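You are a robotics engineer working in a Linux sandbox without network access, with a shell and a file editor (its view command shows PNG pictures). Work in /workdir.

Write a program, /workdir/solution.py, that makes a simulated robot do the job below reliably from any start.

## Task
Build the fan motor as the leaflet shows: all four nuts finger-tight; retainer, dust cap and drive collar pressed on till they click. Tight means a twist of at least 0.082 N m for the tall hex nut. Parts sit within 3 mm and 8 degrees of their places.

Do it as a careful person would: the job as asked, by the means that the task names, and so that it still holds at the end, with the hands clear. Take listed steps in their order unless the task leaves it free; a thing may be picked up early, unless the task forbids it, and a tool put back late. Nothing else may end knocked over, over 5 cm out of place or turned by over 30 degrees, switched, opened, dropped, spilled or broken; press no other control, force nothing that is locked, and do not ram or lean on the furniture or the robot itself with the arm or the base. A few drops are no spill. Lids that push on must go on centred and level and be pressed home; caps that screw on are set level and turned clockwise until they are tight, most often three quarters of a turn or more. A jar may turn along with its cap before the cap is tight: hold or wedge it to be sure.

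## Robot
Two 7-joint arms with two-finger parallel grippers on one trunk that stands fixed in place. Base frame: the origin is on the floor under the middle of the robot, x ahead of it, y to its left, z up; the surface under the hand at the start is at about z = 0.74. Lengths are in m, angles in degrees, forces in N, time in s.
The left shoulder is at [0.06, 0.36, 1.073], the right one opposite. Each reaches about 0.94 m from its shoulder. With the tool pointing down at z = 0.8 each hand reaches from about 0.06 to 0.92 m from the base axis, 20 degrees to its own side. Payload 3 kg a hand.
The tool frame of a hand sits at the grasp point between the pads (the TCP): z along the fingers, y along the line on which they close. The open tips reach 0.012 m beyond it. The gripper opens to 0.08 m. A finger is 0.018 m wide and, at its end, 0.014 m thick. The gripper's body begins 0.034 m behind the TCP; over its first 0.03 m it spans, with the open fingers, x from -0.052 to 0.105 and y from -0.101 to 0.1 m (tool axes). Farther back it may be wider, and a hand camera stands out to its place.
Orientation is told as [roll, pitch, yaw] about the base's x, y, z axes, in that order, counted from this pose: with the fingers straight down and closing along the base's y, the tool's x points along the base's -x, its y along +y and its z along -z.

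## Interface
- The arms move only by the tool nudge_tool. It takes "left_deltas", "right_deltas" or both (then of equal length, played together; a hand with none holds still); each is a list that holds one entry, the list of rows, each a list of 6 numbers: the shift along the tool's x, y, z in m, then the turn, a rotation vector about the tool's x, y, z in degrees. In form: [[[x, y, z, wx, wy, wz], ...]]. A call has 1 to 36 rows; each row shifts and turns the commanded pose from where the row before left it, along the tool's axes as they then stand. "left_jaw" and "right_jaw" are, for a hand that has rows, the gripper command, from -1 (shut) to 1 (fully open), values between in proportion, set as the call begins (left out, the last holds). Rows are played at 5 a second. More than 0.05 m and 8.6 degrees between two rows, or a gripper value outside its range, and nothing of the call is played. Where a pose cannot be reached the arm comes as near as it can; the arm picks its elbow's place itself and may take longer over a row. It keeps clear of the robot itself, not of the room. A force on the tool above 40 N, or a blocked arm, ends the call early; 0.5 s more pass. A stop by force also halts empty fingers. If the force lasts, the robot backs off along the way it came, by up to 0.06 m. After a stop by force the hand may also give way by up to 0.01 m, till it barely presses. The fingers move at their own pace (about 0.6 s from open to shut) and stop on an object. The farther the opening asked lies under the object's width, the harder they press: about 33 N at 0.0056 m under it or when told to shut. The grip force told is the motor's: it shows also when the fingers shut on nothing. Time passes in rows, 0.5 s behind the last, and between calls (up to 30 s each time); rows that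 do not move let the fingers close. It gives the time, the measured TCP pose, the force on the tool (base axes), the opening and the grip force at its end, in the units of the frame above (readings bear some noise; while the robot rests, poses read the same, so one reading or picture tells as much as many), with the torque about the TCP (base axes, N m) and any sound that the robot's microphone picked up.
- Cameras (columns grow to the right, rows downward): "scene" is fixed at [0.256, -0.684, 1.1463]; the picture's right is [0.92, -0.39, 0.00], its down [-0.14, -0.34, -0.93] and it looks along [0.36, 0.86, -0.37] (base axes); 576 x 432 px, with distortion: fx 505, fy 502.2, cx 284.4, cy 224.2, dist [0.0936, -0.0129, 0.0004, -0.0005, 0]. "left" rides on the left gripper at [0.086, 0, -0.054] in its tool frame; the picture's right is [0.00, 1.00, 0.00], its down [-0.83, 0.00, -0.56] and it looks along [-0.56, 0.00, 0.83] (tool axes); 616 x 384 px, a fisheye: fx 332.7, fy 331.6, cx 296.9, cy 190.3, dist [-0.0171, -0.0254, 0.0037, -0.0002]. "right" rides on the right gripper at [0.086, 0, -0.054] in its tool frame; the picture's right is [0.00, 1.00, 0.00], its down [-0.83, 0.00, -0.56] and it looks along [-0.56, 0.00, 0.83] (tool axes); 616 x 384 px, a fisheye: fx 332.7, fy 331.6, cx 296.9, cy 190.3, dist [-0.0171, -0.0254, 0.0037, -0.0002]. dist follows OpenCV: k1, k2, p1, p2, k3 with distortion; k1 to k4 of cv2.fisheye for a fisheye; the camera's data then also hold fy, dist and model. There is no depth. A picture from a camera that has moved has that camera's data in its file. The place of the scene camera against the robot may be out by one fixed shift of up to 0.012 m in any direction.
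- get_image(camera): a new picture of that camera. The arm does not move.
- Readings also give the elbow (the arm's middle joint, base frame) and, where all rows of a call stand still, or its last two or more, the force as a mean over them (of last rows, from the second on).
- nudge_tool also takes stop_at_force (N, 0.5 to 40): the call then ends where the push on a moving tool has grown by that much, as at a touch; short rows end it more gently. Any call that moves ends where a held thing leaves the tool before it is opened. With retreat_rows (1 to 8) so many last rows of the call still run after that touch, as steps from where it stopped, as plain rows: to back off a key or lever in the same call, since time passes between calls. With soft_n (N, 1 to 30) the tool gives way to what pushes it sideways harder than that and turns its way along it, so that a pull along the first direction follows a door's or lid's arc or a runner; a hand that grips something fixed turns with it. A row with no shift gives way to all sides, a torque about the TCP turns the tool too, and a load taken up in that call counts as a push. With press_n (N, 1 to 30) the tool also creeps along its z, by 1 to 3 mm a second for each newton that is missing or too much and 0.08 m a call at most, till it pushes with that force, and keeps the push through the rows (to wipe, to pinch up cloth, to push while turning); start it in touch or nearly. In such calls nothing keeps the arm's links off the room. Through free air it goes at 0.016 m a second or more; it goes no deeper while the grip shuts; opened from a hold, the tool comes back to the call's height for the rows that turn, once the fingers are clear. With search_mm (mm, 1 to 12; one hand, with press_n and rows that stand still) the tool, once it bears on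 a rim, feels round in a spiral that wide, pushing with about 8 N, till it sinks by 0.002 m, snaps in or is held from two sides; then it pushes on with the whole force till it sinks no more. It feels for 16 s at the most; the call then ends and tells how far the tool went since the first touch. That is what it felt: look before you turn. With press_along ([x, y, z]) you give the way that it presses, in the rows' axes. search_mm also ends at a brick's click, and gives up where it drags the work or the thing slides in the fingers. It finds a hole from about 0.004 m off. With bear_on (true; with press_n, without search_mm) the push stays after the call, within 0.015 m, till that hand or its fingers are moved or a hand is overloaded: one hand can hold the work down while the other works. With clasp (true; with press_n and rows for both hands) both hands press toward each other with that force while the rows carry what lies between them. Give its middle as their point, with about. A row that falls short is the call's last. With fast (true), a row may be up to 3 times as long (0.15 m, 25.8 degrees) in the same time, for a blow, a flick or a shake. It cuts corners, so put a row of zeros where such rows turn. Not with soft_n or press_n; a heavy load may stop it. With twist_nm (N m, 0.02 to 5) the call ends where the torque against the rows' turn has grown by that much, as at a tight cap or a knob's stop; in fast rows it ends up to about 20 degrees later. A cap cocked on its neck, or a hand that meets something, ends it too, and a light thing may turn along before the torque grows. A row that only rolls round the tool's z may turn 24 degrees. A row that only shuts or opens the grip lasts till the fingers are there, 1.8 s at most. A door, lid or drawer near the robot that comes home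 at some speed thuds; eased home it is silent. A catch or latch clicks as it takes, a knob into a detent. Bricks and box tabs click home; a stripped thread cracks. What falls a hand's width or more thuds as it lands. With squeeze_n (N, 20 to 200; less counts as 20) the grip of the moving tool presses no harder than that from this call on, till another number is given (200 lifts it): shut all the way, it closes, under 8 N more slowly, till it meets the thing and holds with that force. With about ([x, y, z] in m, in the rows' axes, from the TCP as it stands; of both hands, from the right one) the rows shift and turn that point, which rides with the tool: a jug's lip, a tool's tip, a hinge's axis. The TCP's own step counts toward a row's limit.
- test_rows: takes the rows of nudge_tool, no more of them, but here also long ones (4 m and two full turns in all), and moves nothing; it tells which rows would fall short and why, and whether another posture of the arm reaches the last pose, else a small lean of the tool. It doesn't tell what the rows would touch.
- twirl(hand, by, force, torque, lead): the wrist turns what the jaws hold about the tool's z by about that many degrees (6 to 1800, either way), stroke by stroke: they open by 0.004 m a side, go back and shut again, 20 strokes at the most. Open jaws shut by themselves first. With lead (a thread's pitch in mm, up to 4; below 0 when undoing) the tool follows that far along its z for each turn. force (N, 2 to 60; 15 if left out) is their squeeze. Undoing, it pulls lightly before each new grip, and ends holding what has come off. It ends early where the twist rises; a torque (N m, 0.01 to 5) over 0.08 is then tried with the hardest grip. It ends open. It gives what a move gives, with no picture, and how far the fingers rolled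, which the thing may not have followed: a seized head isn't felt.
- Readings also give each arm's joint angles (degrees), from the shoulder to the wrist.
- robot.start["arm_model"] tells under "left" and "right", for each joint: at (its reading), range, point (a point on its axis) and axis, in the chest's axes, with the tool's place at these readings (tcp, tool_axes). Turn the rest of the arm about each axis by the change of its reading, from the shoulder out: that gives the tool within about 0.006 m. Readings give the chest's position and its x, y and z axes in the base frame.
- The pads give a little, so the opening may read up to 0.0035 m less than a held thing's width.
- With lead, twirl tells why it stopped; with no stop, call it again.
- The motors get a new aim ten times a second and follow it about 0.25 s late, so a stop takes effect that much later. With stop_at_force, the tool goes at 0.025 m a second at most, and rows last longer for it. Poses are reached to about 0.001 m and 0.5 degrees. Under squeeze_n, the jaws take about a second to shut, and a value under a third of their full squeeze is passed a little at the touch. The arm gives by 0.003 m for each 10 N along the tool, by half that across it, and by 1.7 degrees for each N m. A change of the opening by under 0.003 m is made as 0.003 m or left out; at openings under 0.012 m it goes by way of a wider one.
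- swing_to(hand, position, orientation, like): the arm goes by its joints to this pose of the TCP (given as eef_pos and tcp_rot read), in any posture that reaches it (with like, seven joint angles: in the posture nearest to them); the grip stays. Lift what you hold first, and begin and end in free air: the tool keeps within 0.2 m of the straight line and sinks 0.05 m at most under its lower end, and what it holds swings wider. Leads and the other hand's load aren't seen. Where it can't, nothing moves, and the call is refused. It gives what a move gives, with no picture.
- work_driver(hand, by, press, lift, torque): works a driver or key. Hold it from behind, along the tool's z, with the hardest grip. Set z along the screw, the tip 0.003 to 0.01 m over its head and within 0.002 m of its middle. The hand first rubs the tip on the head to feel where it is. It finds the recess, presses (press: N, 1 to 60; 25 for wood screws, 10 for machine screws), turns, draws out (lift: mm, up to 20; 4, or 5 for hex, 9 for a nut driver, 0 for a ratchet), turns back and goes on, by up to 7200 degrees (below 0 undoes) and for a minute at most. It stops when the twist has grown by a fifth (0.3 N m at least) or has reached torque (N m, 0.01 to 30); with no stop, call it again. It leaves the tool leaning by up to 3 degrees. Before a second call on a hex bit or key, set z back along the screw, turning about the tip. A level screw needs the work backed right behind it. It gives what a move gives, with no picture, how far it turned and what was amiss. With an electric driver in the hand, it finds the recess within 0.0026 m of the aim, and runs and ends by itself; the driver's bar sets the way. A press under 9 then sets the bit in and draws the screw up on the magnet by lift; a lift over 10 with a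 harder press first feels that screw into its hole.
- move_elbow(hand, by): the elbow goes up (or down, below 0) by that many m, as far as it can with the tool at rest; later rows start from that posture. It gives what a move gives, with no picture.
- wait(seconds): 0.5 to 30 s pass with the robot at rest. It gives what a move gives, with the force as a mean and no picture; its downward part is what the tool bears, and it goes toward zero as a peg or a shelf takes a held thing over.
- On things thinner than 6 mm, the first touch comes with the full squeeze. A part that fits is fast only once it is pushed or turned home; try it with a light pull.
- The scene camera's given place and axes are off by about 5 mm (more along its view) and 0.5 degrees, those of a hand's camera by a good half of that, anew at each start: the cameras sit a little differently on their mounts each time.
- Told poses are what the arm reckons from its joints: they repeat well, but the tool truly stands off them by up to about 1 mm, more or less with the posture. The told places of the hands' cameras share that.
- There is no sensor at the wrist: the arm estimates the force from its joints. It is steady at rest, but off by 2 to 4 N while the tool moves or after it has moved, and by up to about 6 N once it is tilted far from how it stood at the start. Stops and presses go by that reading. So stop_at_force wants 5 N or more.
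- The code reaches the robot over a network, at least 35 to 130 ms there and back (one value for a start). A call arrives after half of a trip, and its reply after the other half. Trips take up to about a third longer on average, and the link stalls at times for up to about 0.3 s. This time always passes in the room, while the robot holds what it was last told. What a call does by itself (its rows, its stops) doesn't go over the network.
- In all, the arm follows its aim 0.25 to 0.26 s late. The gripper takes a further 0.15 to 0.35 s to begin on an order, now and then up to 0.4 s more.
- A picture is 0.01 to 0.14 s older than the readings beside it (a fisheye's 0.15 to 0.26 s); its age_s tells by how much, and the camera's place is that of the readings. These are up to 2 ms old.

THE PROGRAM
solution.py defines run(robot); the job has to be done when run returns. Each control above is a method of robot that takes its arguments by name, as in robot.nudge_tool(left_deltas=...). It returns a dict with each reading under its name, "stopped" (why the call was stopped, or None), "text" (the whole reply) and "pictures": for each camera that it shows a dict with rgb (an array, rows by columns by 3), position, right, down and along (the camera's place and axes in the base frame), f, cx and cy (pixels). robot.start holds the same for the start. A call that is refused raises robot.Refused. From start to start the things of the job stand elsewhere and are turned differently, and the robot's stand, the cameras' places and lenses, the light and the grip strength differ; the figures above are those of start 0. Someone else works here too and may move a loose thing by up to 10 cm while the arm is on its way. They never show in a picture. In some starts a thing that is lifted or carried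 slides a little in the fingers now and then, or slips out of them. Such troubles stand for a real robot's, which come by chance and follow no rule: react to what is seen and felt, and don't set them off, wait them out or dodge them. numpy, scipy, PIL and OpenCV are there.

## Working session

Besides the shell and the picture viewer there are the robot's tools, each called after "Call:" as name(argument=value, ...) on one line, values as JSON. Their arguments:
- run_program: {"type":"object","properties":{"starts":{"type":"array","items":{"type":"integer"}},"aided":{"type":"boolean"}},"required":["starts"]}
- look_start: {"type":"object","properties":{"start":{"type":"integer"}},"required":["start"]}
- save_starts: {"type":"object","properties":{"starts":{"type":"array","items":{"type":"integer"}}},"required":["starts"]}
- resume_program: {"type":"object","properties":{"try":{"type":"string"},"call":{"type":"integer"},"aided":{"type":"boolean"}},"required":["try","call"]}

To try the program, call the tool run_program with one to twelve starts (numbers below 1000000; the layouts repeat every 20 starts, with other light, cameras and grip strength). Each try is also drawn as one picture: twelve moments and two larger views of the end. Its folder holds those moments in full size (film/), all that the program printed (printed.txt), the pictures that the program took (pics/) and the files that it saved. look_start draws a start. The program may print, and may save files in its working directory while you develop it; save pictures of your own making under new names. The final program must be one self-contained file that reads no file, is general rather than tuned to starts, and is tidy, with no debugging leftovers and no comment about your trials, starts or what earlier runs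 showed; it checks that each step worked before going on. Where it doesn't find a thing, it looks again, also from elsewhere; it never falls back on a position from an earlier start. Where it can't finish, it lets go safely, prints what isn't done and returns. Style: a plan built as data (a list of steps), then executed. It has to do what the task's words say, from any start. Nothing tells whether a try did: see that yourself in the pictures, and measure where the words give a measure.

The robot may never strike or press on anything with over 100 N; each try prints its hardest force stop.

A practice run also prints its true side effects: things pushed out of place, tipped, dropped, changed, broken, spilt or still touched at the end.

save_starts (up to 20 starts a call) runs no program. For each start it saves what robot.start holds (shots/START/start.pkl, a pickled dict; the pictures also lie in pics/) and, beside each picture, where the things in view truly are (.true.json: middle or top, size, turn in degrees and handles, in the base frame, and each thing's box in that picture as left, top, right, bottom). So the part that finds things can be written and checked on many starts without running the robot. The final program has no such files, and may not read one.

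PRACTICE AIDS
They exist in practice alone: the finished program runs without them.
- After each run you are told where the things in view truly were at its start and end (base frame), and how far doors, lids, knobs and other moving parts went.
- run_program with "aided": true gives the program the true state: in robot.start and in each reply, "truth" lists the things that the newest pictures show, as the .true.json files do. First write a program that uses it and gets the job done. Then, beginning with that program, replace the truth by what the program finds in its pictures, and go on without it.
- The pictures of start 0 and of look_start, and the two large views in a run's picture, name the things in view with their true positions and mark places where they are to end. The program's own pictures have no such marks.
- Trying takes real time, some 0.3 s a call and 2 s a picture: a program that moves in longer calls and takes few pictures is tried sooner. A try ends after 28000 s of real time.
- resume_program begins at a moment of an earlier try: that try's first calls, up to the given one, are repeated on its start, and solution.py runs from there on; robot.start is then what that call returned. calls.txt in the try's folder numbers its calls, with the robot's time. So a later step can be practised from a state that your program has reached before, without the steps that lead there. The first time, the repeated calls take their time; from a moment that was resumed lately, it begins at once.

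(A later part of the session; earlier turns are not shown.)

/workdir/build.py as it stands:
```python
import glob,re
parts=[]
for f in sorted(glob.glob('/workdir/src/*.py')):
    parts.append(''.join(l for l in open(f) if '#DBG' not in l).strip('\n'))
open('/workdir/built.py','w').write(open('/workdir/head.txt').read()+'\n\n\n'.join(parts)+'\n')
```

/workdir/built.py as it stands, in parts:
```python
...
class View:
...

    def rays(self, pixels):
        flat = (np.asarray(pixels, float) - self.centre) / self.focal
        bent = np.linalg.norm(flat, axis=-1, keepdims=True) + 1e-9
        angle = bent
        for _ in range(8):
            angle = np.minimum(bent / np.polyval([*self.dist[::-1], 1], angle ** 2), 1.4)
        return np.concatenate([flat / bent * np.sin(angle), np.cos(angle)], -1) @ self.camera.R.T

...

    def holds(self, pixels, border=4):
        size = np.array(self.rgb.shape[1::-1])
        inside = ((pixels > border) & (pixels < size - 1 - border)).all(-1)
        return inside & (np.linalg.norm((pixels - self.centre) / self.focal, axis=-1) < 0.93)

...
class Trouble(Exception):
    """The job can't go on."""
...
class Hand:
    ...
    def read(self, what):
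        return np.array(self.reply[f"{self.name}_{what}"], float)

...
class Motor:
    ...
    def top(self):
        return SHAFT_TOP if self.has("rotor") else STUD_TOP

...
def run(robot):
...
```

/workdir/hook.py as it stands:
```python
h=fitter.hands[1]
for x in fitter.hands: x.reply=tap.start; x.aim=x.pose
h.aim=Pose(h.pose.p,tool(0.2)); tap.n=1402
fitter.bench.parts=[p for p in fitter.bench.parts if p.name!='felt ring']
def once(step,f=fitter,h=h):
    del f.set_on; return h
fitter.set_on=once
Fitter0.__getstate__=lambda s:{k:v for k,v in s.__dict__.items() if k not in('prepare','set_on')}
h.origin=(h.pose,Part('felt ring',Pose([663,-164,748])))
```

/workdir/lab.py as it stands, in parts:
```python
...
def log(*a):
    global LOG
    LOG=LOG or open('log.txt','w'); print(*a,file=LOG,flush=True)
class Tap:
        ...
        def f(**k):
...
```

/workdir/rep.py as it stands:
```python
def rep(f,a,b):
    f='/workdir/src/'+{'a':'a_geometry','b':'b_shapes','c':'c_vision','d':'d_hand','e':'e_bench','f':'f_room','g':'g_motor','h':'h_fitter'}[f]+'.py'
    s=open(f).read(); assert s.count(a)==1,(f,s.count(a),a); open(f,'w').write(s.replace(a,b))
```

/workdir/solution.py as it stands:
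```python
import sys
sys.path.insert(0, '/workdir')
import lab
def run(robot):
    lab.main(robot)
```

View /workdir/runs/035_start41/ov00.jpg

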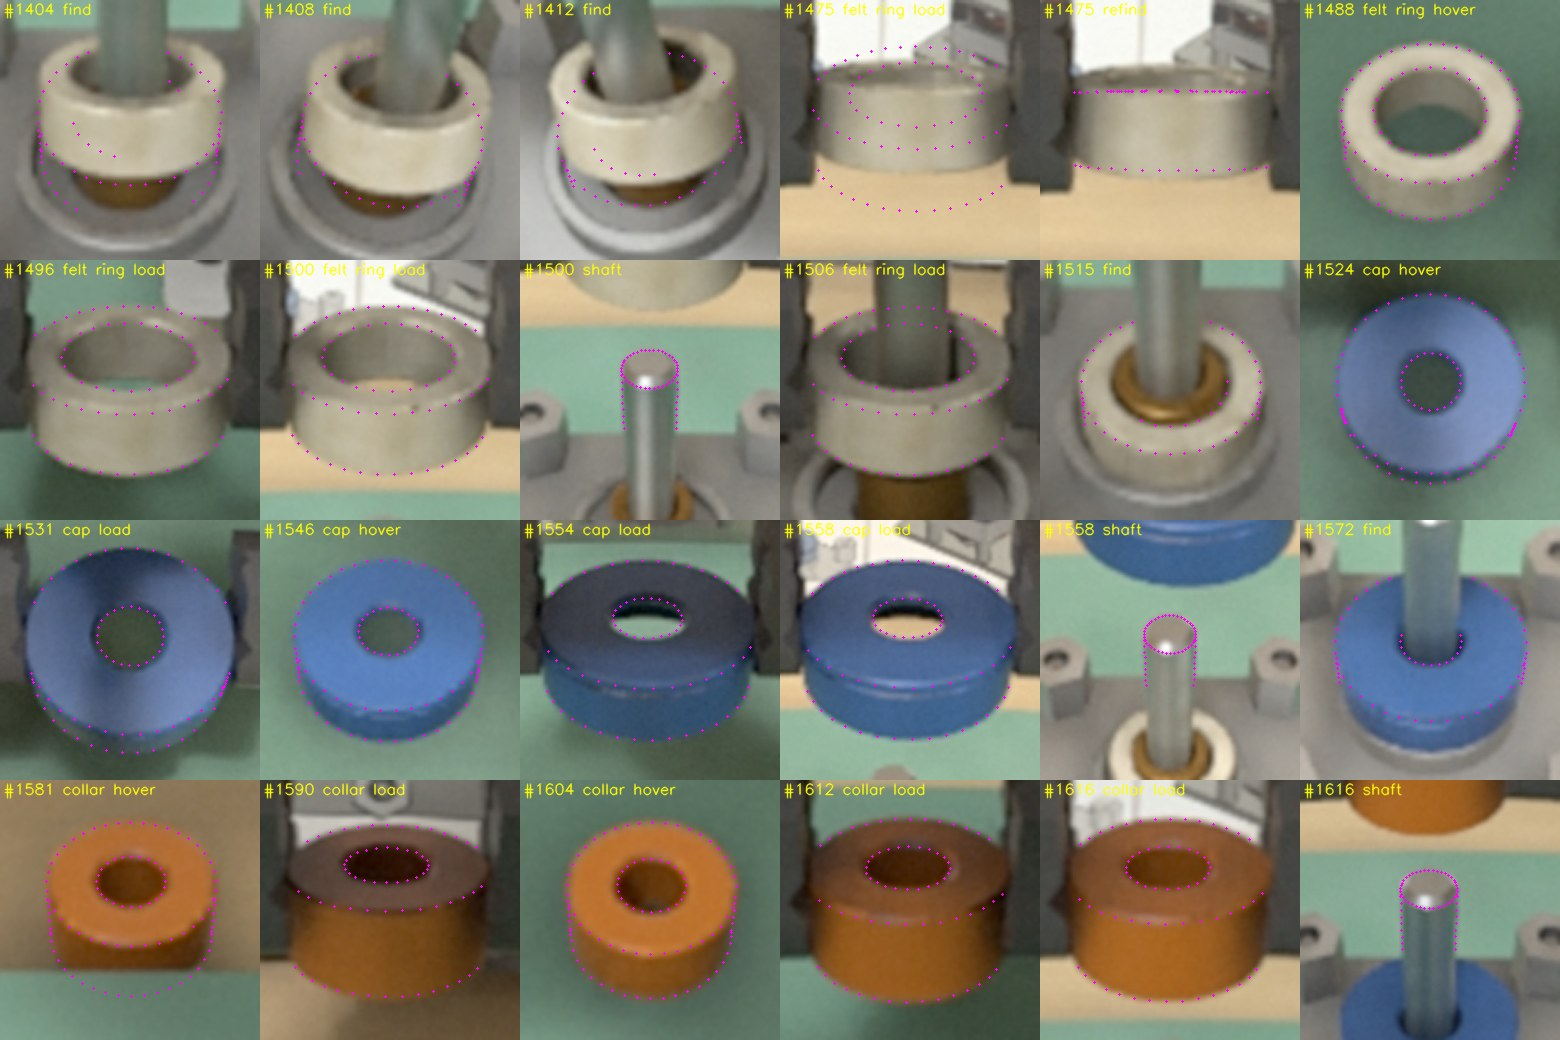

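```bash
cd /workdir; rm -f resume.txt hook.py; cat > ed5.py <<'E'
from rep import rep
rep('g','(0.6 if step.name == "felt ring"','(0.64 if step.name == "felt ring"')
rep('h','''                raise Trouble(f"the {step.name} does not go home")
''','''                raise Trouble(f"the {step.name} does not go home")
            if step.finish == "click" and not hand.clicked:
                print(f"The {step.name} sits home, but no click was heard.")
''')
rep('h','''    except (Trouble, robot.Refused) as trouble:
''','''    except Exception as trouble:  # whatever it is, the hands have to let go and leave
        import traceback; log(traceback.format_exc())  #DBG
''')
E
python ed5.py; python build.py; cp built.py solution.py; rm -rf src_036; cp -r src src_036; python - <<'E'
import ast,builtins,symtable
src=open('/workdir/solution.py').read(); top=symtable.symtable(src,'s','exec')
names={s.get_name() for s in top.get_symbols() if s.is_assigned() or s.is_imported() or s.is_namespace()}
used=set()
def walk(t):
    for s in t.get_symbols():
        if s.is_referenced() and (s.is_global() or t is top): used.add(s.get_name())
        if s.is_local() and s.is_assigned() and not s.is_referenced() and t.get_type()=='function' and s.get_name()!='_' and not any(s.get_name() in [x.get_name() for x in c.get_symbols()] for c in t.get_children()): print('unused local',t.get_name(),s.get_name())
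    for c in t.get_children(): walk(c)
walk(top)
print('undefined',used-names-set(dir(builtins))); print('unused',names-used)
tree=ast.parse(src); attrs={n.attr for n in ast.walk(tree) if isinstance(n,ast.Attribute) and isinstance(n.ctx,ast.Load)}
print('unused methods',[f.name for c in tree.body if isinstance(c,ast.ClassDef) for f in c.body if isinstance(f,ast.FunctionDef) and f.name not in attrs and not f.name.startswith('__')])
print(max(map(len,src.splitlines())), sum(len(l)>130 for l in src.splitlines()))
E
grep -n "#" solution.py | grep -v "^[0-9]*:# ---" | cut -c1-170 | head -50; tail -22 solution.py
```

```text
unused local edges corner
unused local blocks x
unused local blocks y
unused local slab arc
unused local finger_shapes gap
unused local stances floors
unused local stances way
unused local try_part shifts
unused local travel_height cloud
unused local cross height
unused local take_inventory visited
unused local fitting_yaw spoke
undefined {'self'}
unused {'STUD_PITCH', 'run'}
unused methods ['on_level']
138 9
195:TIP = 12.0  # how far the fingertips reach beyond the TCP
200:    prisms: list        # its shape, with z up from its foot
201:    colour: tuple       # as View.colours tells it
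202:    width: float        # between the fingers
203:    middle: float       # the height of the middle of its bulk
204:    tips: float         # the height of the fingertips when it is held for fitting
205:    period: float = 0   # the turn after which it looks the same; 0 if it is round
206:    lying: float = 0    # its tilt when it has fallen over; 0 if it is too flat for that
240:        self.score = 1.0  # how well it fitted the pictures
454:        self.aim, self.missed = self.pose, []  # where it was last sent, and the grasps that it failed to get to
455:        self.load, self.width = None, 0.0  # the part that it holds, with its pose in tool axes, and its width
456:        self.origin = None  # the hand's pose and the part's, where that was taken
457:        self.steady = self.clicked = False  # whether the load has kept its place, and whether a click was heard
461:        self.mount, self.mat_colour = self.told_mount, None  # its camera's true place, and how that sees the mat
559:        if self.load and "left the tool" in str(self.reply["stopped"]):  # it is still there: a soft part gave way
605:MAP_CORNER, MAP_SIZE = np.array([150.0, -700.0]), (950, 1500)  # maps have cells of 1 mm
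692:        self.stale = True  # whether something is no longer where it was seen
747:        elif name == "rotor":  # it rests on its body and on the far end of its shaft, either of which may be off the mat
800:        rest |= cv2.morphologyEx(np.uint8(patch_sizes(rest) > 20000), cv2.MORPH_CLOSE, disc(20))  # what parts hide of a big thing
863:    proper: bool    # whether the part is then held as it has to be for fitting
864:    uprights: bool  # whether it can then be set down standing
905:            lift = max(0, -room.gap(start, opening) - 0.8 * (kind.tips < 1))  # for a thin part, the tips touch down
929:    seat: float           # where it ends
930:    gates: tuple = ()     # where it enters a hole or goes over a stud
933:    drop: float = 0.0     # where it is let go to slide home, if the hand can't follow it all the way
934:    finish: str = ""      # "click" or "screw"
959:        self.stand = pose  # where it stood when the hands' postures were settled; it creeps a little from there
1025:        return part if share > (0.64 if step.name == "felt ring" else 0.5) else None  # a cocked ring half fits
1030:MAT_LEVEL = 748.0  # about; the cameras measure it
1031:HOVER = 137.0  # the height of the TCP above the mat for a look at the motor
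1034:NUT_STROKE = 0.8 / 6  # how far a sixth of a turn takes a nut down
1035:NUT_FREE_STROKES = 32  # so many leave a nut still loose
1044:    # ------------------------------------------------------------ moving about
1100:    # ------------------------------------------------------------ finding things
1198:    # ------------------------------------------------------------ taking and putting down
1359:    # ------------------------------------------------------------ putting a part on the motor
1489:    # ------------------------------------------------------------ nuts
1532:    # ------------------------------------------------------------ a step of the leaflet
1576:                if hand:  # the part may have fallen into its place
1617:    except Exception as trouble:  # whatever it is, the hands have to let go and leave
    def stand_clear(self):
        """Put down whatever is held and take both hands away."""
        for hand in sorted(self.hands, key=lambda hand: hand.load is None):
            with suppress(Trouble, hand.robot.Refused):
                if hand.load:
                    self.rise(hand, self.clear_height(hand))
                    self.put_down(hand, PLAN[len(self.motor.built)])
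            with suppress(Trouble, hand.robot.Refused):
                self.travel(hand, hand.home)


def run(robot):
    fitter = Fitter(robot)
    try:
        fitter.prepare()
        for step in PLAN:
            fitter.carry_out(step)
        print("The motor is built.")
    except Exception as trouble:  # whatever it is, the hands have to let go and leave
        done = len(fitter.motor.built) if fitter.motor else 0
        print(f"Stopped: {trouble}. Not done: {', '.join(step.name for step in PLAN[done:])}.")
    fitter.stand_clear()
```

```bash
cd /workdir; python - <<'E'
from rep import rep
s=open('/workdir/src/c_vision.py').read()
a=s.index('    def rays(self'); b=s.index('    def holds(self')
import subprocess; print(subprocess.run('grep -n "rays\|on_level" src/*.py lab.py',shell=True,capture_output=True,text=True).stdout)
rep('c',s[a:b],'')
E
python build.py; cp built.py solution.py; python - <<'E'
import dis,types,builtins,importlib.util
sp=importlib.util.spec_from_file_location('sol','/workdir/solution.py'); m=importlib.util.module_from_spec(sp); import sys; sys.modules['sol']=m; sp.loader.exec_module(m)
def walk(c):
    for i in dis.get_instructions(c):
        if i.opname=='LOAD_GLOBAL' and not hasattr(m,i.argval) and not hasattr(builtins,i.argval): print('UNDEFINED',c.co_qualname,i.argval)
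    for k in c.co_consts:
        if isinstance(k,types.CodeType): walk(k)
walk(compile(open('/workdir/solution.py').read(),'s','exec')); print('checked')
E
rm -rf src_036; cp -r src src_036
```

```text
src/c_vision.py:47:    def rays(self, pixels):
src/c_vision.py:55:    def on_level(self, pixels, z):
src/c_vision.py:56:        rays, eye = self.rays(pixels), self.camera.p
src/c_vision.py:57:        return eye + rays * (z - eye[2]) / np.minimum(rays[..., 2:], -0.05)

checked
<stdin>:4: SyntaxWarning: invalid escape sequence '\|'
```

Call:
run_program(starts=[79,64,61,70,73,76,67,69,71,75,77,63])

```text
start 79: the program ran to its end; ended at 1564 s after 943 calls; force stops 0; side effects: none; picture: runs/036_start79/film.png
truly, at the start (base frame, m): bronze bush middle [0.571, 0.089, 0.755], turned -145.0 degrees; felt ring middle [0.711, 0.35, 0.752], turned 82.0 degrees; bronze bush middle [0.535, 0.249, 0.755], turned -95.0 degrees; felt ring middle [0.423, 0.208, 0.751], turned -119.0 degrees; wound stator middle [0.441, 0.131, 0.765], turned -21.0 degrees; motor rotor middle [0.463, 0.515, 0.801], turned -43.0 degrees; thrust washer middle [0.497, 0.45, 0.757], turned -90.0 degrees; shaft spacer middle [0.657, 0.391, 0.755], turned 18.0 degrees; front end bell middle [0.627, 0.0, 0.762], turned -90.0 degrees; stud sleeve middle [0.465, 0.023, 0.757], turned -113.0 degrees; stud sleeve middle [0.663, -0.188, 0.757], turned 129.0 degrees; stud sleeve middle [0.767, 0.089, 0.757], turned -54.0 degrees; stud sleeve middle [0.56, -0.143, 0.757], turned 135.0 degrees; bush retainer middle [0.455, 0.342, 0.753], turned -51.0 degrees; tall hex nut middle [0.791, -0.033, 0.746], turned -62.0 degrees; tall hex nut middle [0.714, 0.169, 0.754], turned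 155.0 degrees
truly, at the end (base frame, m): bronze bush middle [0.535, 0.249, 0.755], turned -95.0 degrees; felt ring middle [0.424, 0.207, 0.751], turned -122.0 degrees; wound stator middle [0.636, 0.152, 0.781], turned 0.0 degrees; motor rotor middle [0.635, 0.152, 0.806], turned -45.0 degrees; shaft spacer middle [0.635, 0.152, 0.801], turned 17.0 degrees; front end bell middle [0.636, 0.152, 0.815], turned -90.0 degrees; stud sleeve middle [0.613, 0.128, 0.799], turned -112.0 degrees; stud sleeve middle [0.613, 0.175, 0.799], turned 128.0 degrees; stud sleeve middle [0.658, 0.129, 0.799], turned 131.0 degrees; tall hex nut middle [0.791, -0.033, 0.746], turned -62.0 degrees; tall hex nut middle [0.659, 0.175, 0.82], turned -94.0 degrees; tall hex nut middle [0.521, -0.126, 0.754], turned -180.0 degrees; tall hex nut middle [0.613, 0.129, 0.82], turned 146.0 degrees; dust cap middle [0.459, -0.232, 0.753], turned 43.0 degrees; drive collar middle [0.439, -0.088, 0.753], turned 61.0 degrees; purple plug middle [0.693, 0.641, 0.746], turned 90.0 degrees
Stopped: a nut could not be tightened. Not done: nut, nut, nut, bush, felt ring, cap, collar.

start 64: the program ran to its end; ended at 2755 s after 1805 calls; force stops 0; side effects: none; picture: runs/036_start64/film.png
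truly, at the start (base frame, m): bronze bush middle [0.715, 0.059, 0.755], turned 165.0 degrees; felt ring middle [0.576, 0.226, 0.752], turned -106.0 degrees; bronze bush middle [0.495, 0.129, 0.755], turned -167.0 degrees; felt ring middle [0.452, -0.001, 0.752], turned 138.0 degrees; wound stator middle [0.488, -0.135, 0.765], turned 1.0 degrees; motor rotor middle [0.772, 0.05, 0.801], turned -29.0 degrees; thrust washer middle [0.497, 0.3, 0.757], turned -90.0 degrees; shaft spacer middle [0.58, 0.032, 0.755], turned -108.0 degrees; front end bell middle [0.627, -0.15, 0.762], turned -90.0 degrees; stud sleeve middle [0.552, 0.166, 0.757], turned -129.0 degrees; stud sleeve middle [0.791, -0.066, 0.749], turned 65.0 degrees; stud sleeve middle [0.621, -0.388, 0.757], turned -142.0 degrees; stud sleeve middle [0.706, -0.016, 0.757], turned -2.0 degrees; bush retainer middle [0.483, 0.082, 0.753], turned -39.0 degrees; tall hex nut middle [0.617, -0.208, 0.754], turned -79.0 degrees; tall hex nut middle [0.76, -0.01, 0.754], turned 18.0 degrees
truly, at the end (base frame, m): wound stator middle [0.632, -0.003, 0.781], turned -8.0 degrees; motor rotor middle [0.633, -0.003, 0.806], turned -38.0 degrees; thrust washer middle [0.633, -0.003, 0.792], turned -108.0 degrees; front end bell middle [0.632, -0.003, 0.815], turned -98.0 degrees; stud sleeve middle [0.607, -0.023, 0.799], turned -136.0 degrees; stud sleeve middle [0.652, -0.029, 0.799], turned 59.0 degrees; stud sleeve middle [0.613, 0.022, 0.799], turned -79.0 degrees; stud sleeve middle [0.658, 0.016, 0.799], turned -11.0 degrees; tall hex nut middle [0.652, -0.029, 0.82], turned -153.0 degrees; tall hex nut middle [0.607, -0.023, 0.82], turned 81.0 degrees; tall hex nut middle [0.658, 0.016, 0.82], turned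 18.0 degrees; tall hex nut middle [0.613, 0.023, 0.82], turned -130.0 degrees; dust cap middle [0.632, -0.003, 0.825], turned -165.0 degrees; drive collar middle [0.633, -0.003, 0.836], turned 137.0 degrees; purple plug middle [0.693, 0.491, 0.746], turned 90.0 degrees; red plug middle [0.693, 0.533, 0.746], turned 90.0 degrees
The motor is built.

start 61: the program ran to its end; ended at 2060 s after 1329 calls; force stops 0; side effects: none; picture: runs/036_start61/film.png
truly, at the start (base frame, m): bronze bush middle [0.404, -0.082, 0.755], turned -1.0 degrees; felt ring middle [0.646, 0.008, 0.752], turned -107.0 degrees; bronze bush middle [0.373, -0.263, 0.755], turned 131.0 degrees; felt ring middle [0.663, -0.165, 0.752], turned -55.0 degrees; wound stator middle [0.636, 0.074, 0.765], turned -176.0 degrees; motor rotor middle [0.488, 0.168, 0.801], turned -170.0 degrees; thrust washer middle [0.397, 0.35, 0.757], turned -90.0 degrees; shaft spacer middle [0.509, 0.364, 0.755], turned 45.0 degrees; front end bell middle [0.527, -0.1, 0.762], turned -90.0 degrees; stud sleeve middle [0.584, 0.195, 0.757], turned -94.0 degrees; stud sleeve middle [0.601, -0.083, 0.757], turned -144.0 degrees; stud sleeve middle [0.367, -0.075, 0.757], turned -118.0 degrees; stud sleeve middle [0.419, 0.0, 0.757], turned -117.0 degrees; bush retainer middle [0.562, 0.349, 0.753], turned -98.0 degrees; tall hex nut middle [0.552, -0.29, 0.754], turned -139.0 degrees; tall hex nut middle [0.49, -0.016, 0.754], turned 3.0 degrees
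truly, at the end (base frame, m): bronze bush middle [0.537, 0.05, 0.821], turned 124.0 degrees; wound stator middle [0.537, 0.05, 0.781], turned -3.0 degrees; motor rotor middle [0.537, 0.05, 0.806], turned -172.0 degrees; thrust washer middle [0.538, 0.05, 0.792], turned -94.0 degrees; shaft spacer middle [0.538, 0.05, 0.801], turned 73.0 degrees; front end bell middle [0.537, 0.05, 0.815], turned -93.0 degrees; stud sleeve middle [0.559, 0.026, 0.799], turned -98.0 degrees; stud sleeve middle [0.513, 0.028, 0.799], turned -147.0 degrees; stud sleeve middle [0.516, 0.074, 0.799], turned -120.0 degrees; stud sleeve middle [0.561, 0.071, 0.799], turned -119.0 degrees; tall hex nut middle [0.513, 0.028, 0.82], turned -99.0 degrees; tall hex nut middle [0.562, 0.071, 0.82], turned 18.0 degrees; tall hex nut middle [0.559, 0.025, 0.82], turned -15.0 degrees; tall hex nut middle [0.516, 0.074, 0.82], turned 50.0 degrees; dust cap middle [0.537, 0.05, 0.825], turned -96.0 degrees; drive collar middle [0.537, 0.05, 0.836], turned -24.0 degrees
The motor is built.

start 70: the program ran to its end; ended at 2030 s after 1286 calls; force stops 0; side effects: none; picture: runs/036_start70/film.png
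truly, at the start (base frame, m): bronze bush middle [0.741, 0.07, 0.755], turned 72.0 degrees; felt ring middle [0.759, 0.197, 0.752], turned 92.0 degrees; bronze bush middle [0.698, 0.16, 0.755], turned 121.0 degrees; felt ring middle [0.466, 0.109, 0.752], turned 27.0 degrees; wound stator middle [0.741, 0.257, 0.765], turned -103.0 degrees; motor rotor middle [0.508, 0.516, 0.801], turned -120.0 degrees; thrust washer middle [0.497, 0.45, 0.757], turned -90.0 degrees; shaft spacer middle [0.542, 0.229, 0.755], turned 112.0 degrees; front end bell middle [0.627, 0.0, 0.762], turned -90.0 degrees; stud sleeve middle [0.784, 0.158, 0.749], turned -131.0 degrees; stud sleeve middle [0.772, -0.184, 0.757], turned 73.0 degrees; stud sleeve middle [0.584, -0.216, 0.757], turned 45.0 degrees; stud sleeve middle [0.679, -0.106, 0.757], turned -117.0 degrees; bush retainer middle [0.694, 0.349, 0.753], turned 40.0 degrees; tall hex nut middle [0.481, 0.17, 0.754], turned 160.0 degrees; tall hex nut middle [0.644, -0.054, 0.754], turned 51.0 degrees
truly, at the end (base frame, m): bronze bush middle [0.639, 0.149, 0.821], turned 119.0 degrees; felt ring middle [0.639, 0.15, 0.822], turned 21.0 degrees; wound stator middle [0.639, 0.15, 0.781], turned -95.0 degrees; motor rotor middle [0.638, 0.15, 0.806], turned -126.0 degrees; shaft spacer middle [0.638, 0.149, 0.801], turned 110.0 degrees; front end bell middle [0.639, 0.149, 0.815], turned 175.0 degrees; stud sleeve middle [0.66, 0.125, 0.799], turned 67.0 degrees; stud sleeve middle [0.619, 0.175, 0.799], turned 32.0 degrees; stud sleeve middle [0.614, 0.129, 0.799], turned -121.0 degrees; tall hex nut middle [0.664, 0.17, 0.82], turned -162.0 degrees; tall hex nut middle [0.614, 0.129, 0.82], turned 83.0 degrees; tall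 hex nut middle [0.66, 0.125, 0.82], turned 46.0 degrees; tall hex nut middle [0.618, 0.175, 0.82], turned -14.0 degrees; dust cap middle [0.639, 0.149, 0.825], turned 32.0 degrees; drive collar middle [0.638, 0.15, 0.836], turned 38.0 degrees; purple plug middle [0.693, 0.641, 0.746], turned 90.0 degrees
The motor is built.

start 73: the program ran to its end; ended at 1640 s after 1014 calls; force stops 0; side effects: none; picture: runs/036_start73/film.png
truly, at the start (base frame, m): bronze bush middle [0.526, 0.178, 0.755], turned 158.0 degrees; felt ring middle [0.416, -0.093, 0.752], turned 135.0 degrees; bronze bush middle [0.4, 0.102, 0.755], turned -6.0 degrees; felt ring middle [0.405, 0.064, 0.752], turned 156.0 degrees; wound stator middle [0.621, 0.097, 0.765], turned -111.0 degrees; motor rotor middle [0.494, -0.109, 0.801], turned -128.0 degrees; thrust washer middle [0.447, 0.25, 0.757], turned -90.0 degrees; shaft spacer middle [0.404, 0.01, 0.755], turned 61.0 degrees; front end bell middle [0.577, -0.2, 0.762], turned -90.0 degrees; stud sleeve middle [0.511, 0.073, 0.757], turned 146.0 degrees; stud sleeve middle [0.422, -0.326, 0.757], turned 70.0 degrees; stud sleeve middle [0.603, -0.422, 0.757], turned -162.0 degrees; stud sleeve middle [0.705, -0.109, 0.757], turned -24.0 degrees; bush retainer middle [0.503, 0.036, 0.753], turned 5.0 degrees; tall hex nut middle [0.461, -0.039, 0.754], turned -162.0 degrees; tall hex nut middle [0.508, -0.182, 0.754], turned 13.0 degrees
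truly, at the end (base frame, m): bronze bush middle [0.4, 0.102, 0.755], turned -6.0 degrees; felt ring middle [0.405, 0.064, 0.752], turned 156.0 degrees; wound stator middle [0.586, -0.053, 0.781], turned -90.0 degrees; motor rotor middle [0.586, -0.053, 0.806], turned -128.0 degrees; thrust washer middle [0.586, -0.053, 0.792], turned -89.0 degrees; shaft spacer middle [0.586, -0.053, 0.801], turned 62.0 degrees; front end bell middle [0.577, -0.2, 0.762], turned -90.0 degrees; stud sleeve middle [0.563, -0.076, 0.799], turned 147.0 degrees; stud sleeve middle [0.609, -0.077, 0.799], turned 68.0 degrees; stud sleeve middle [0.567, -0.094, 0.762], turned -159.0 degrees; stud sleeve middle [0.609, -0.03, 0.799], turned -23.0 degrees; tall hex nut middle [0.461, -0.039, 0.754], turned -162.0 degrees; tall hex nut middle [0.508, -0.182, 0.754], turned 13.0 degrees; tall hex nut middle [0.725, -0.293, 0.754], turned -72.0 degrees; tall hex nut middle [0.621, -0.336, 0.754], turned 115.0 degrees; dust cap middle [0.52, -0.399, 0.753], turned 161.0 degrees
Stopped: no sleeve could be taken. Not done: sleeve, bell, nut, nut, nut, nut, bush, felt ring, cap, collar.

start 76: the program ran to its end; ended at 3077 s after 2113 calls; force stops 0; side effects: none; picture: runs/036_start76/film.png
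truly, at the start (base frame, m): bronze bush middle [0.552, 0.237, 0.755], turned -37.0 degrees; felt ring middle [0.504, 0.427, 0.752], turned -106.0 degrees; bronze bush middle [0.441, 0.22, 0.755], turned -143.0 degrees; felt ring middle [0.729, -0.04, 0.752], turned 90.0 degrees; wound stator middle [0.732, 0.121, 0.765], turned -76.0 degrees; motor rotor middle [0.621, 0.344, 0.801], turned -170.0 degrees; thrust washer middle [0.497, 0.35, 0.757], turned -90.0 degrees; shaft spacer middle [0.512, 0.285, 0.755], turned -16.0 degrees; front end bell middle [0.627, -0.1, 0.762], turned -90.0 degrees; stud sleeve middle [0.543, 0.071, 0.757], turned -83.0 degrees; stud sleeve middle [0.746, -0.076, 0.757], turned 143.0 degrees; stud sleeve middle [0.42, -0.271, 0.749], turned -78.0 degrees; stud sleeve middle [0.74, 0.019, 0.757], turned 130.0 degrees; bush retainer middle [0.716, 0.334, 0.753], turned 43.0 degrees; tall hex nut middle [0.555, -0.009, 0.754], turned -156.0 degrees; tall hex nut middle [0.439, -0.176, 0.754], turned -71.0 degrees
truly, at the end (base frame, m): felt ring middle [0.504, 0.428, 0.752], turned -106.0 degrees; bronze bush middle [0.441, 0.221, 0.755], turned -143.0 degrees; wound stator middle [0.638, 0.048, 0.781], turned -92.0 degrees; motor rotor middle [0.639, 0.048, 0.806], turned -170.0 degrees; thrust washer middle [0.639, 0.048, 0.792], turned -65.0 degrees; shaft spacer middle [0.638, 0.048, 0.801], turned -27.0 degrees; front end bell middle [0.639, 0.049, 0.815], turned -92.0 degrees; stud sleeve middle [0.662, 0.071, 0.799], turned -84.0 degrees; stud sleeve middle [0.661, 0.025, 0.799], turned 143.0 degrees; stud sleeve middle [0.616, 0.072, 0.799], turned -79.0 degrees; stud sleeve middle [0.615, 0.026, 0.799], turned 110.0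 degrees; tall hex nut middle [0.663, 0.071, 0.82], turned -106.0 degrees; tall hex nut middle [0.615, 0.026, 0.82], turned -28.0 degrees; tall hex nut middle [0.608, -0.015, 0.754], turned 83.0 degrees; tall hex nut middle [0.661, 0.025, 0.82], turned -65.0 degrees; dust cap middle [0.662, -0.332, 0.753], turned 34.0 degrees
Stopped: no nut could be taken. Not done: nut, bush, felt ring, cap, collar.

start 67: the program ran to its end; ended at 1991 s after 1259 calls; force stops 0; side effects: none; picture: runs/036_start67/film.png
truly, at the start (base frame, m): bronze bush middle [0.68, 0.201, 0.755], turned 64.0 degrees; felt ring middle [0.445, 0.487, 0.752], turned -99.0 degrees; bronze bush middle [0.572, 0.185, 0.755], turned 134.0 degrees; felt ring middle [0.649, -0.03, 0.752], turned -150.0 degrees; wound stator middle [0.539, 0.287, 0.765], turned 142.0 degrees; motor rotor middle [0.513, 0.361, 0.801], turned 12.0 degrees; thrust washer middle [0.447, 0.4, 0.757], turned -90.0 degrees; shaft spacer middle [0.406, 0.34, 0.755], turned 129.0 degrees; front end bell middle [0.577, -0.05, 0.762], turned -90.0 degrees; stud sleeve middle [0.704, 0.113, 0.757], turned -18.0 degrees; stud sleeve middle [0.386, 0.055, 0.757], turned 73.0 degrees; stud sleeve middle [0.408, -0.182, 0.757], turned 110.0 degrees; stud sleeve middle [0.493, -0.013, 0.757], turned 23.0 degrees; bush retainer middle [0.634, 0.429, 0.753], turned -71.0 degrees; tall hex nut middle [0.673, -0.255, 0.754], turned -132.0 degrees; tall hex nut middle [0.666, -0.097, 0.754], turned -16.0 degrees
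truly, at the end (base frame, m): wound stator middle [0.582, 0.101, 0.781], turned 84.0 degrees; motor rotor middle [0.582, 0.1, 0.806], turned 9.0 degrees; thrust washer middle [0.583, 0.1, 0.792], turned -98.0 degrees; shaft spacer middle [0.582, 0.1, 0.801], turned 122.0 degrees; front end bell middle [0.582, 0.101, 0.815], turned -95.0 degrees; stud sleeve middle [0.607, 0.121, 0.799], turned 6.0 degrees; stud sleeve middle [0.602, 0.076, 0.799], turned 65.0 degrees; stud sleeve middle [0.561, 0.126, 0.799], turned 104.0 degrees; stud sleeve middle [0.557, 0.08, 0.799], turned 17.0 degrees; tall hex nut middle [0.603, 0.075, 0.82], turned -13.0 degrees; tall hex nut middle [0.607, 0.121, 0.82], turned -37.0 degrees; tall hex nut middle [0.557, 0.08, 0.82], turned 24.0 degrees; tall hex nut middle [0.561, 0.126, 0.82], turned 112.0 degrees; dust cap middle [0.582, 0.101, 0.825], turned -41.0 degrees; drive collar middle [0.582, 0.1, 0.836], turned -90.0 degrees; purple plug middle [0.643, 0.591, 0.746], turned 90.0 degrees
The motor is built.

start 69: the program ran to its end; ended at 2420 s after 1461 calls; force stops 0; side effects: none; picture: runs/036_start69/film.png
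truly, at the start (base frame, m): bronze bush middle [0.412, 0.317, 0.747], turned 95.0 degrees; felt ring middle [0.752, 0.291, 0.752], turned 68.0 degrees; bronze bush middle [0.548, 0.213, 0.755], turned 9.0 degrees; felt ring middle [0.481, 0.099, 0.752], turned -167.0 degrees; wound stator middle [0.445, 0.021, 0.765], turned 31.0 degrees; motor rotor middle [0.612, 0.295, 0.801], turned -158.0 degrees; thrust washer middle [0.497, 0.4, 0.757], turned -90.0 degrees; shaft spacer middle [0.602, 0.193, 0.755], turned 117.0 degrees; front end bell middle [0.627, -0.05, 0.762], turned -90.0 degrees; stud sleeve middle [0.665, -0.243, 0.757], turned -109.0 degrees; stud sleeve middle [0.501, -0.206, 0.757], turned 126.0 degrees; stud sleeve middle [0.556, -0.053, 0.757], turned -20.0 degrees; stud sleeve middle [0.509, 0.044, 0.757], turned -115.0 degrees; bush retainer middle [0.736, 0.108, 0.753], turned 42.0 degrees; tall hex nut middle [0.79, 0.007, 0.746], turned -97.0 degrees; tall hex nut middle [0.757, -0.099, 0.754], turned 90.0 degrees
truly, at the end (base frame, m): bronze bush middle [0.636, 0.1, 0.821], turned 94.0 degrees; felt ring middle [0.637, 0.1, 0.822], turned 64.0 degrees; wound stator middle [0.637, 0.099, 0.781], turned -4.0 degrees; motor rotor middle [0.636, 0.1, 0.806], turned -166.0 degrees; thrust washer middle [0.637, 0.1, 0.792], turned -94.0 degrees; shaft spacer middle [0.637, 0.099, 0.801], turned 143.0 degrees; front end bell middle [0.636, 0.1, 0.815], turned -94.0 degrees; stud sleeve middle [0.616, 0.124, 0.799], turned -118.0 degrees; stud sleeve middle [0.657, 0.074, 0.799], turned 121.0 degrees; stud sleeve middle [0.612, 0.078, 0.799], turned -25.0 degrees; stud sleeve middle [0.661, 0.12, 0.799], turned -117.0 degrees; tall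 hex nut middle [0.661, 0.12, 0.82], turned -36.0 degrees; tall hex nut middle [0.658, 0.075, 0.82], turned -130.0 degrees; tall hex nut middle [0.616, 0.124, 0.82], turned -69.0 degrees; tall hex nut middle [0.612, 0.078, 0.82], turned 145.0 degrees; dust cap middle [0.636, 0.1, 0.825], turned -110.0 degrees
The motor is built.

start 71: the program ran to its end; ended at 1811 s after 1119 calls; force stops 0; side effects: none; picture: runs/036_start71/film.png
truly, at the start (base frame, m): bronze bush middle [0.75, 0.044, 0.755], turned -38.0 degrees; felt ring middle [0.438, 0.16, 0.752], turned 46.0 degrees; bronze bush middle [0.545, 0.009, 0.755], turned 132.0 degrees; felt ring middle [0.444, 0.224, 0.752], turned -80.0 degrees; wound stator middle [0.554, 0.293, 0.765], turned -134.0 degrees; motor rotor middle [0.622, 0.552, 0.793], turned 52.0 degrees; thrust washer middle [0.497, 0.45, 0.757], turned -90.0 degrees; shaft spacer middle [0.529, 0.224, 0.755], turned 133.0 degrees; front end bell middle [0.627, 0.0, 0.762], turned -90.0 degrees; stud sleeve middle [0.748, 0.14, 0.757], turned -23.0 degrees; stud sleeve middle [0.509, -0.016, 0.757], turned 99.0 degrees; stud sleeve middle [0.71, 0.092, 0.757], turned 66.0 degrees; stud sleeve middle [0.537, 0.104, 0.757], turned -10.0 degrees; bush retainer middle [0.603, 0.468, 0.753], turned -88.0 degrees; tall hex nut middle [0.416, -0.204, 0.746], turned 92.0 degrees; tall hex nut middle [0.612, -0.187, 0.754], turned -4.0 degrees
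truly, at the end (base frame, m): bronze bush middle [0.545, 0.009, 0.755], turned 132.0 degrees; felt ring middle [0.444, 0.224, 0.752], turned -80.0 degrees; wound stator middle [0.633, 0.15, 0.781], turned 174.0 degrees; motor rotor middle [0.633, 0.151, 0.806], turned 45.0 degrees; thrust washer middle [0.633, 0.151, 0.792], turned -95.0 degrees; shaft spacer middle [0.634, 0.151, 0.801], turned 128.0 degrees; front end bell middle [0.633, 0.151, 0.815], turned -97.0 degrees; stud sleeve middle [0.653, 0.125, 0.799], turned -61.0 degrees; stud sleeve middle [0.613, 0.176, 0.799], turned 116.0 degrees; stud sleeve middle [0.608, 0.13, 0.799], turned -16.0 degrees; tall hex nut middle [0.416, -0.204, 0.746], turned 92.0 degrees; tall hex nut middle [0.608, 0.13, 0.82], turned 17.0 degrees; tall hex nut middle [0.723, -0.187, 0.754], turned -93.0 degrees; tall hex nut middle [0.658, 0.171, 0.82], turned 76.0 degrees; dust cap middle [0.531, -0.204, 0.753], turned 158.0 degrees; drive collar middle [0.523, -0.072, 0.753], turned -3.0 degrees
Stopped: a nut could not be tightened. Not done: nut, nut, nut, bush, felt ring, cap, collar.

start 75: the program ran to its end; ended at 2077 s after 1329 calls; force stops 0; side effects: none; picture: runs/036_start75/film.png
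truly, at the start (base frame, m): bronze bush middle [0.474, 0.206, 0.755], turned -85.0 degrees; felt ring middle [0.504, 0.164, 0.752], turned -153.0 degrees; bronze bush middle [0.437, 0.066, 0.755], turned 57.0 degrees; felt ring middle [0.462, -0.004, 0.752], turned 129.0 degrees; wound stator middle [0.586, 0.141, 0.765], turned 65.0 degrees; motor rotor middle [0.405, 0.353, 0.793], turned 129.0 degrees; thrust washer middle [0.397, 0.25, 0.757], turned -90.0 degrees; shaft spacer middle [0.366, 0.067, 0.755], turned 160.0 degrees; front end bell middle [0.527, -0.2, 0.762], turned -90.0 degrees; stud sleeve middle [0.62, 0.072, 0.757], turned 118.0 degrees; stud sleeve middle [0.69, -0.353, 0.749], turned -158.0 degrees; stud sleeve middle [0.614, -0.052, 0.757], turned 75.0 degrees; stud sleeve middle [0.481, -0.369, 0.757], turned -99.0 degrees; bush retainer middle [0.572, 0.231, 0.753], turned 117.0 degrees; tall hex nut middle [0.533, -0.434, 0.754], turned 158.0 degrees; tall hex nut middle [0.318, -0.156, 0.746], turned 59.0 degrees
truly, at the end (base frame, m): wound stator middle [0.538, -0.05, 0.781], turned 84.0 degrees; motor rotor middle [0.538, -0.05, 0.806], turned 124.0 degrees; thrust washer middle [0.539, -0.05, 0.792], turned -97.0 degrees; front end bell middle [0.538, -0.051, 0.815], turned -96.0 degrees; stud sleeve middle [0.513, -0.071, 0.799], turned 109.0 degrees; stud sleeve middle [0.517, -0.025, 0.799], turned -164.0 degrees; stud sleeve middle [0.563, -0.03, 0.799], turned 67.0 degrees; stud sleeve middle [0.558, -0.076, 0.799], turned -106.0 degrees; tall hex nut middle [0.518, -0.025, 0.82], turned -74.0 degrees; tall hex nut middle [0.563, -0.03, 0.82], turned -102.0 degrees; tall hex nut middle [0.559, -0.076, 0.82], turned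 -15.0 degrees; tall hex nut middle [0.513, -0.071, 0.82], turned -40.0 degrees; dust cap middle [0.538, -0.051, 0.825], turned -134.0 degrees; drive collar middle [0.538, -0.05, 0.836], turned 143.0 degrees; purple plug middle [0.593, 0.441, 0.746], turned 90.0 degrees; red lead middle [0.712, 0.483, 0.743]
The motor is built.

start 77: the program ran to its end; ended at 2315 s after 1507 calls; force stops 0; side effects: none; picture: runs/036_start77/film.png
truly, at the start (base frame, m): bronze bush middle [0.641, 0.34, 0.755], turned -16.0 degrees; felt ring middle [0.432, 0.429, 0.752], turned -143.0 degrees; bronze bush middle [0.507, -0.093, 0.755], turned 131.0 degrees; felt ring middle [0.701, -0.275, 0.752], turned 154.0 degrees; wound stator middle [0.534, 0.182, 0.765], turned 178.0 degrees; motor rotor middle [0.657, 0.154, 0.801], turned 34.0 degrees; thrust washer middle [0.447, 0.35, 0.757], turned -90.0 degrees; shaft spacer middle [0.445, 0.211, 0.755], turned -116.0 degrees; front end bell middle [0.577, -0.1, 0.762], turned -90.0 degrees; stud sleeve middle [0.449, -0.045, 0.757], turned -179.0 degrees; stud sleeve middle [0.501, 0.113, 0.757], turned -154.0 degrees; stud sleeve middle [0.5, -0.266, 0.757], turned 66.0 degrees; stud sleeve middle [0.498, -0.173, 0.757], turned -160.0 degrees; bush retainer middle [0.402, 0.126, 0.753], turned 149.0 degrees; tall hex nut middle [0.445, -0.163, 0.754], turned 6.0 degrees; tall hex nut middle [0.682, -0.051, 0.754], turned -166.0 degrees
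truly, at the end (base frame, m): wound stator middle [0.581, 0.052, 0.781], turned 174.0 degrees; motor rotor middle [0.582, 0.052, 0.806], turned 28.0 degrees; thrust washer middle [0.582, 0.052, 0.792], turned -96.0 degrees; shaft spacer middle [0.582, 0.052, 0.801], turned -120.0 degrees; front end bell middle [0.581, 0.052, 0.815], turned -95.0 degrees; stud sleeve middle [0.557, 0.031, 0.799], turned 175.0 degrees; stud sleeve middle [0.561, 0.076, 0.799], turned 62.0 degrees; stud sleeve middle [0.602, 0.027, 0.799], turned -164.0 degrees; tall hex nut middle [0.603, 0.026, 0.82], turned 42.0 degrees; tall hex nut middle [0.607, 0.072, 0.82], turned -40.0 degrees; tall hex nut middle [0.557, 0.031, 0.82], turned 19.0 degrees; tall hex nut middle [0.561, 0.077, 0.82], turned -72.0 degrees; dust cap middle [0.581, 0.052, 0.825], turned 95.0 degrees; drive collar middle [0.582, 0.052, 0.836], turned -54.0 degrees; purple plug middle [0.643, 0.541, 0.746], turned 90.0 degrees; red plug middle [0.643, 0.583, 0.746], turned 90.0 degrees
The motor is built.

start 63: the program ran to its end; ended at 2929 s after 1876 calls; force stops 0; side effects: none; picture: runs/036_start63/film.png
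truly, at the start (base frame, m): bronze bush middle [0.531, 0.345, 0.755], turned -117.0 degrees; felt ring middle [0.782, 0.357, 0.752], turned -28.0 degrees; bronze bush middle [0.624, 0.33, 0.755], turned -102.0 degrees; felt ring middle [0.699, -0.105, 0.752], turned -1.0 degrees; wound stator middle [0.806, 0.232, 0.765], turned -155.0 degrees; motor rotor middle [0.801, 0.098, 0.801], turned 44.0 degrees; thrust washer middle [0.547, 0.45, 0.757], turned -90.0 degrees; shaft spacer middle [0.463, 0.436, 0.746], turned -95.0 degrees; front end bell middle [0.677, 0.0, 0.762], turned -90.0 degrees; stud sleeve middle [0.841, 0.169, 0.749], turned -65.0 degrees; stud sleeve middle [0.754, 0.116, 0.757], turned 31.0 degrees; stud sleeve middle [0.799, -0.022, 0.757], turned 122.0 degrees; stud sleeve middle [0.609, -0.215, 0.757], turned -137.0 degrees; bush retainer middle [0.709, 0.338, 0.753], turned 165.0 degrees; tall hex nut middle [0.584, -0.118, 0.754], turned -31.0 degrees; tall hex nut middle [0.841, -0.058, 0.746], turned 37.0 degrees
truly, at the end (base frame, m): wound stator middle [0.683, 0.153, 0.781], turned -88.0 degrees; motor rotor middle [0.684, 0.153, 0.806], turned 46.0 degrees; shaft spacer middle [0.684, 0.153, 0.801], turned 24.0 degrees; front end bell middle [0.684, 0.153, 0.815], turned -88.0 degrees; stud sleeve middle [0.662, 0.13, 0.799], turned 114.0 degrees; stud sleeve middle [0.707, 0.131, 0.799], turned 101.0 degrees; stud sleeve middle [0.66, 0.175, 0.799], turned -133.0 degrees; tall hex nut middle [0.662, 0.129, 0.82], turned 25.0 degrees; tall hex nut middle [0.66, 0.175, 0.82], turned -8.0 degrees; tall hex nut middle [0.706, 0.177, 0.82], turned -35.0 degrees; tall hex nut middle [0.707, 0.131, 0.82], turned -8.0 degrees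; dust cap middle [0.684, 0.153, 0.825], turned -125.0 degrees; drive collar middle [0.684, 0.153, 0.836], turned 79.0 degrees; purple plug middle [0.743, 0.641, 0.746], turned 90.0 degrees; red plug middle [0.743, 0.683, 0.746], turned 90.0 degrees; white plug middle [0.743, 0.725, 0.746], turned 90.0 degrees
The motor is built.
```

```bash
cd /workdir; ls -la runs/036_start79 | head -20; ls runs/036_start79/pics | wc -l; ls runs/036_start79/pics | tail -30 | tr '\n' ' '; tail -75 runs/036_start79/calls.txt | awk '{printf "%s:%s:%s ", $1,$2,substr($4,1,3)}'; echo; tail -60 runs/036_start71/calls.txt | awk '{printf "%s:%s:%s ", $1,$2,substr($4,1,3)}'; cat $(ls runs/036_start79/pics/*.json | tail -1)
```

```text
total 1628
drwxr-xr-x   4 agent agent    4096 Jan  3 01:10 .
drwxr-xr-x 100 agent agent    4096 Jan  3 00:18 ..
-rw-r--r--   1 agent agent   21664 Jan  1  1970 calls.txt
drwxr-xr-x   2 agent agent    4096 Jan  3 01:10 film
-rw-r--r--   1 agent agent 1529195 Jan  1  1970 film.png
drwxr-xr-x   2 agent agent   12288 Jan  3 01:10 pics
-rw-r--r--   1 agent agent      94 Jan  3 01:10 printed.txt
-rw-r--r--   1 agent agent   80778 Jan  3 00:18 solution.py
290
799_left.json 799_left.png 822_left.json 822_left.png 838_left.json 838_left.png 845_right.json 845_right.png 850_right.json 850_right.png 855_right.json 855_right.png 859_right.json 859_right.png 863_right.json 863_right.png 873_right.json 873_right.png 882_right.json 882_right.png 908_right.json 908_right.png 935_right.json 935_right.png 957_right.json 957_right.png 980_right.json 980_right.png 997_right.json 997_right.png 869:1435.0:nud 870:1437.0:nud 871:1439.2:nud 872:1441.3:nud 873:1443.5:nud 874:1445.7:nud 875:1447.0:nud 876:1447.1:get 877:1448.7:nud 878:1450.2:nud 879:1452.2:nud 880:1454.4:nud 881:1456.7:nud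 882:1458.9:nud 883:1461.1:nud 884:1463.4:nud 885:1465.6:nud 886:1467.6:nud 887:1469.9:nud 888:1471.9:nud 889:1474.9:nud 890:1477.1:nud 891:1479.3:nud 892:1482.3:nud 893:1484.6:nud 894:1486.8:nud 895:1489.0:nud 896:1491.1:nud 897:1492.3:nud 898:1492.4:get 899:1494.1:nud 900:1495.5:nud 901:1497.8:nud 902:1499.2:nud 903:1500.2:nud 904:1501.2:nud 905:1502.7:nud 906:1504.9:nud 907:1507.0:nud 908:1508.4:nud 909:1509.6:nud 910:1510.7:nud 911:1512.8:nud 912:1515.2:nud 913:1518.2:nud 914:1519.7:nud 915:1520.7:nud 916:1521.7:nud 917:1523.1:nud 918:1525.4:nud 919:1526.6:nud 920:1526.7:get 921:1528.4:nud 922:1529.8:nud 923:1532.0:nud 924:1533.5:nud 925:1534.7:nud 926:1535.7:nud 927:1537.1:nud 928:1539.4:nud 929:1541.6:nud 930:1543.0:nud 931:1544.1:nud 932:1545.1:nud 933:1545.9:nud 934:1547.4:nud 935:1549.2:nud 936:1551.6:nud 937:1551.7:get 938:1552.8:nud 939:1554.0:nud 940:1555.0:nud 941:1560.8:nud 942:1562.8:nud 943:1564.0:nud 
1060:1717.8:nud 1061:1720.0:nud 1062:1722.2:nud 1063:1724.5:nud 1064:1726.6:nud 1065:1728.8:nud 1066:1731.0:nud 1067:1733.2:nud 1068:1735.4:nud 1069:1737.6:nud 1070:1739.8:nud 1071:1742.0:nud 1072:1744.2:nud 1073:1745.4:nud 1074:1745.5:get 1075:1747.1:nud 1076:1748.5:nud 1077:1750.5:nud 1078:1751.9:nud 1079:1752.9:nud 1080:1753.9:nud 1081:1755.3:nud 1082:1757.3:nud 1083:1759.3:nud 1084:1760.7:nud 1085:1761.7:nud 1086:1762.7:nud 1087:1764.1:nud 1088:1766.2:nud 1089:1768.2:nud 1090:1769.6:nud 1091:1770.6:nud 1092:1771.6:nud 1093:1773.0:nud 1094:1775.2:nud 1095:1776.4:nud 1096:1776.5:get 1097:1778.1:nud 1098:1779.5:nud 1099:1781.5:nud 1100:1782.9:nud 1101:1783.9:nud 1102:1784.9:nud 1103:1786.3:nud 1104:1788.3:nud 1105:1790.3:nud 1106:1791.7:nud 1107:1792.7:nud 1108:1793.7:nud 1109:1794.5:nud 1110:1795.8:nud 1111:1797.7:nud 1112:1800.0:nud 1113:1800.2:get 1114:1801.2:nud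 1115:1802.4:nud 1116:1803.2:nud 1117:1808.2:nud 1118:1809.4:nud 1119:1810.6:nud {"position": [0.5336, 0.0986, 0.9386], "right": [-0.3657, 0.9307, 0.0025], "down": [0.7691, 0.3006, 0.564], "along": [0.5241, 0.2082, -0.8258], "f": 332.7, "cx": 296.9, "cy": 190.3, "fy": 331.6, "dist": [-0.0171, -0.0254, 0.0037, -0.0002], "model": "fisheye", "age_s": 0.216}
```

```bash
cd /workdir; python - <<'E'
import cv2,glob,numpy as np
rows=[]
for d,n in(('036_start79',6),('036_start71',6)):
    fs=sorted(glob.glob(f'runs/{d}/pics/*.png'),key=lambda f:int(f.split('/')[-1].split('_')[0]))[-n:]
    ims=[]
    for f in fs:
        im=cv2.imread(f)[::-1,::-1][90:290,210:410]; im=cv2.resize((255*(im/255.)**.7).astype(np.uint8),(260,260),interpolation=cv2.INTER_CUBIC); cv2.putText(im,f.split('/')[-1],(3,14),0,.5,(0,255,255)); ims.append(im)
    rows.append(np.hstack(ims))
cv2.imwrite('x.png',np.vstack(rows))
E
```

```text
(no output)
```

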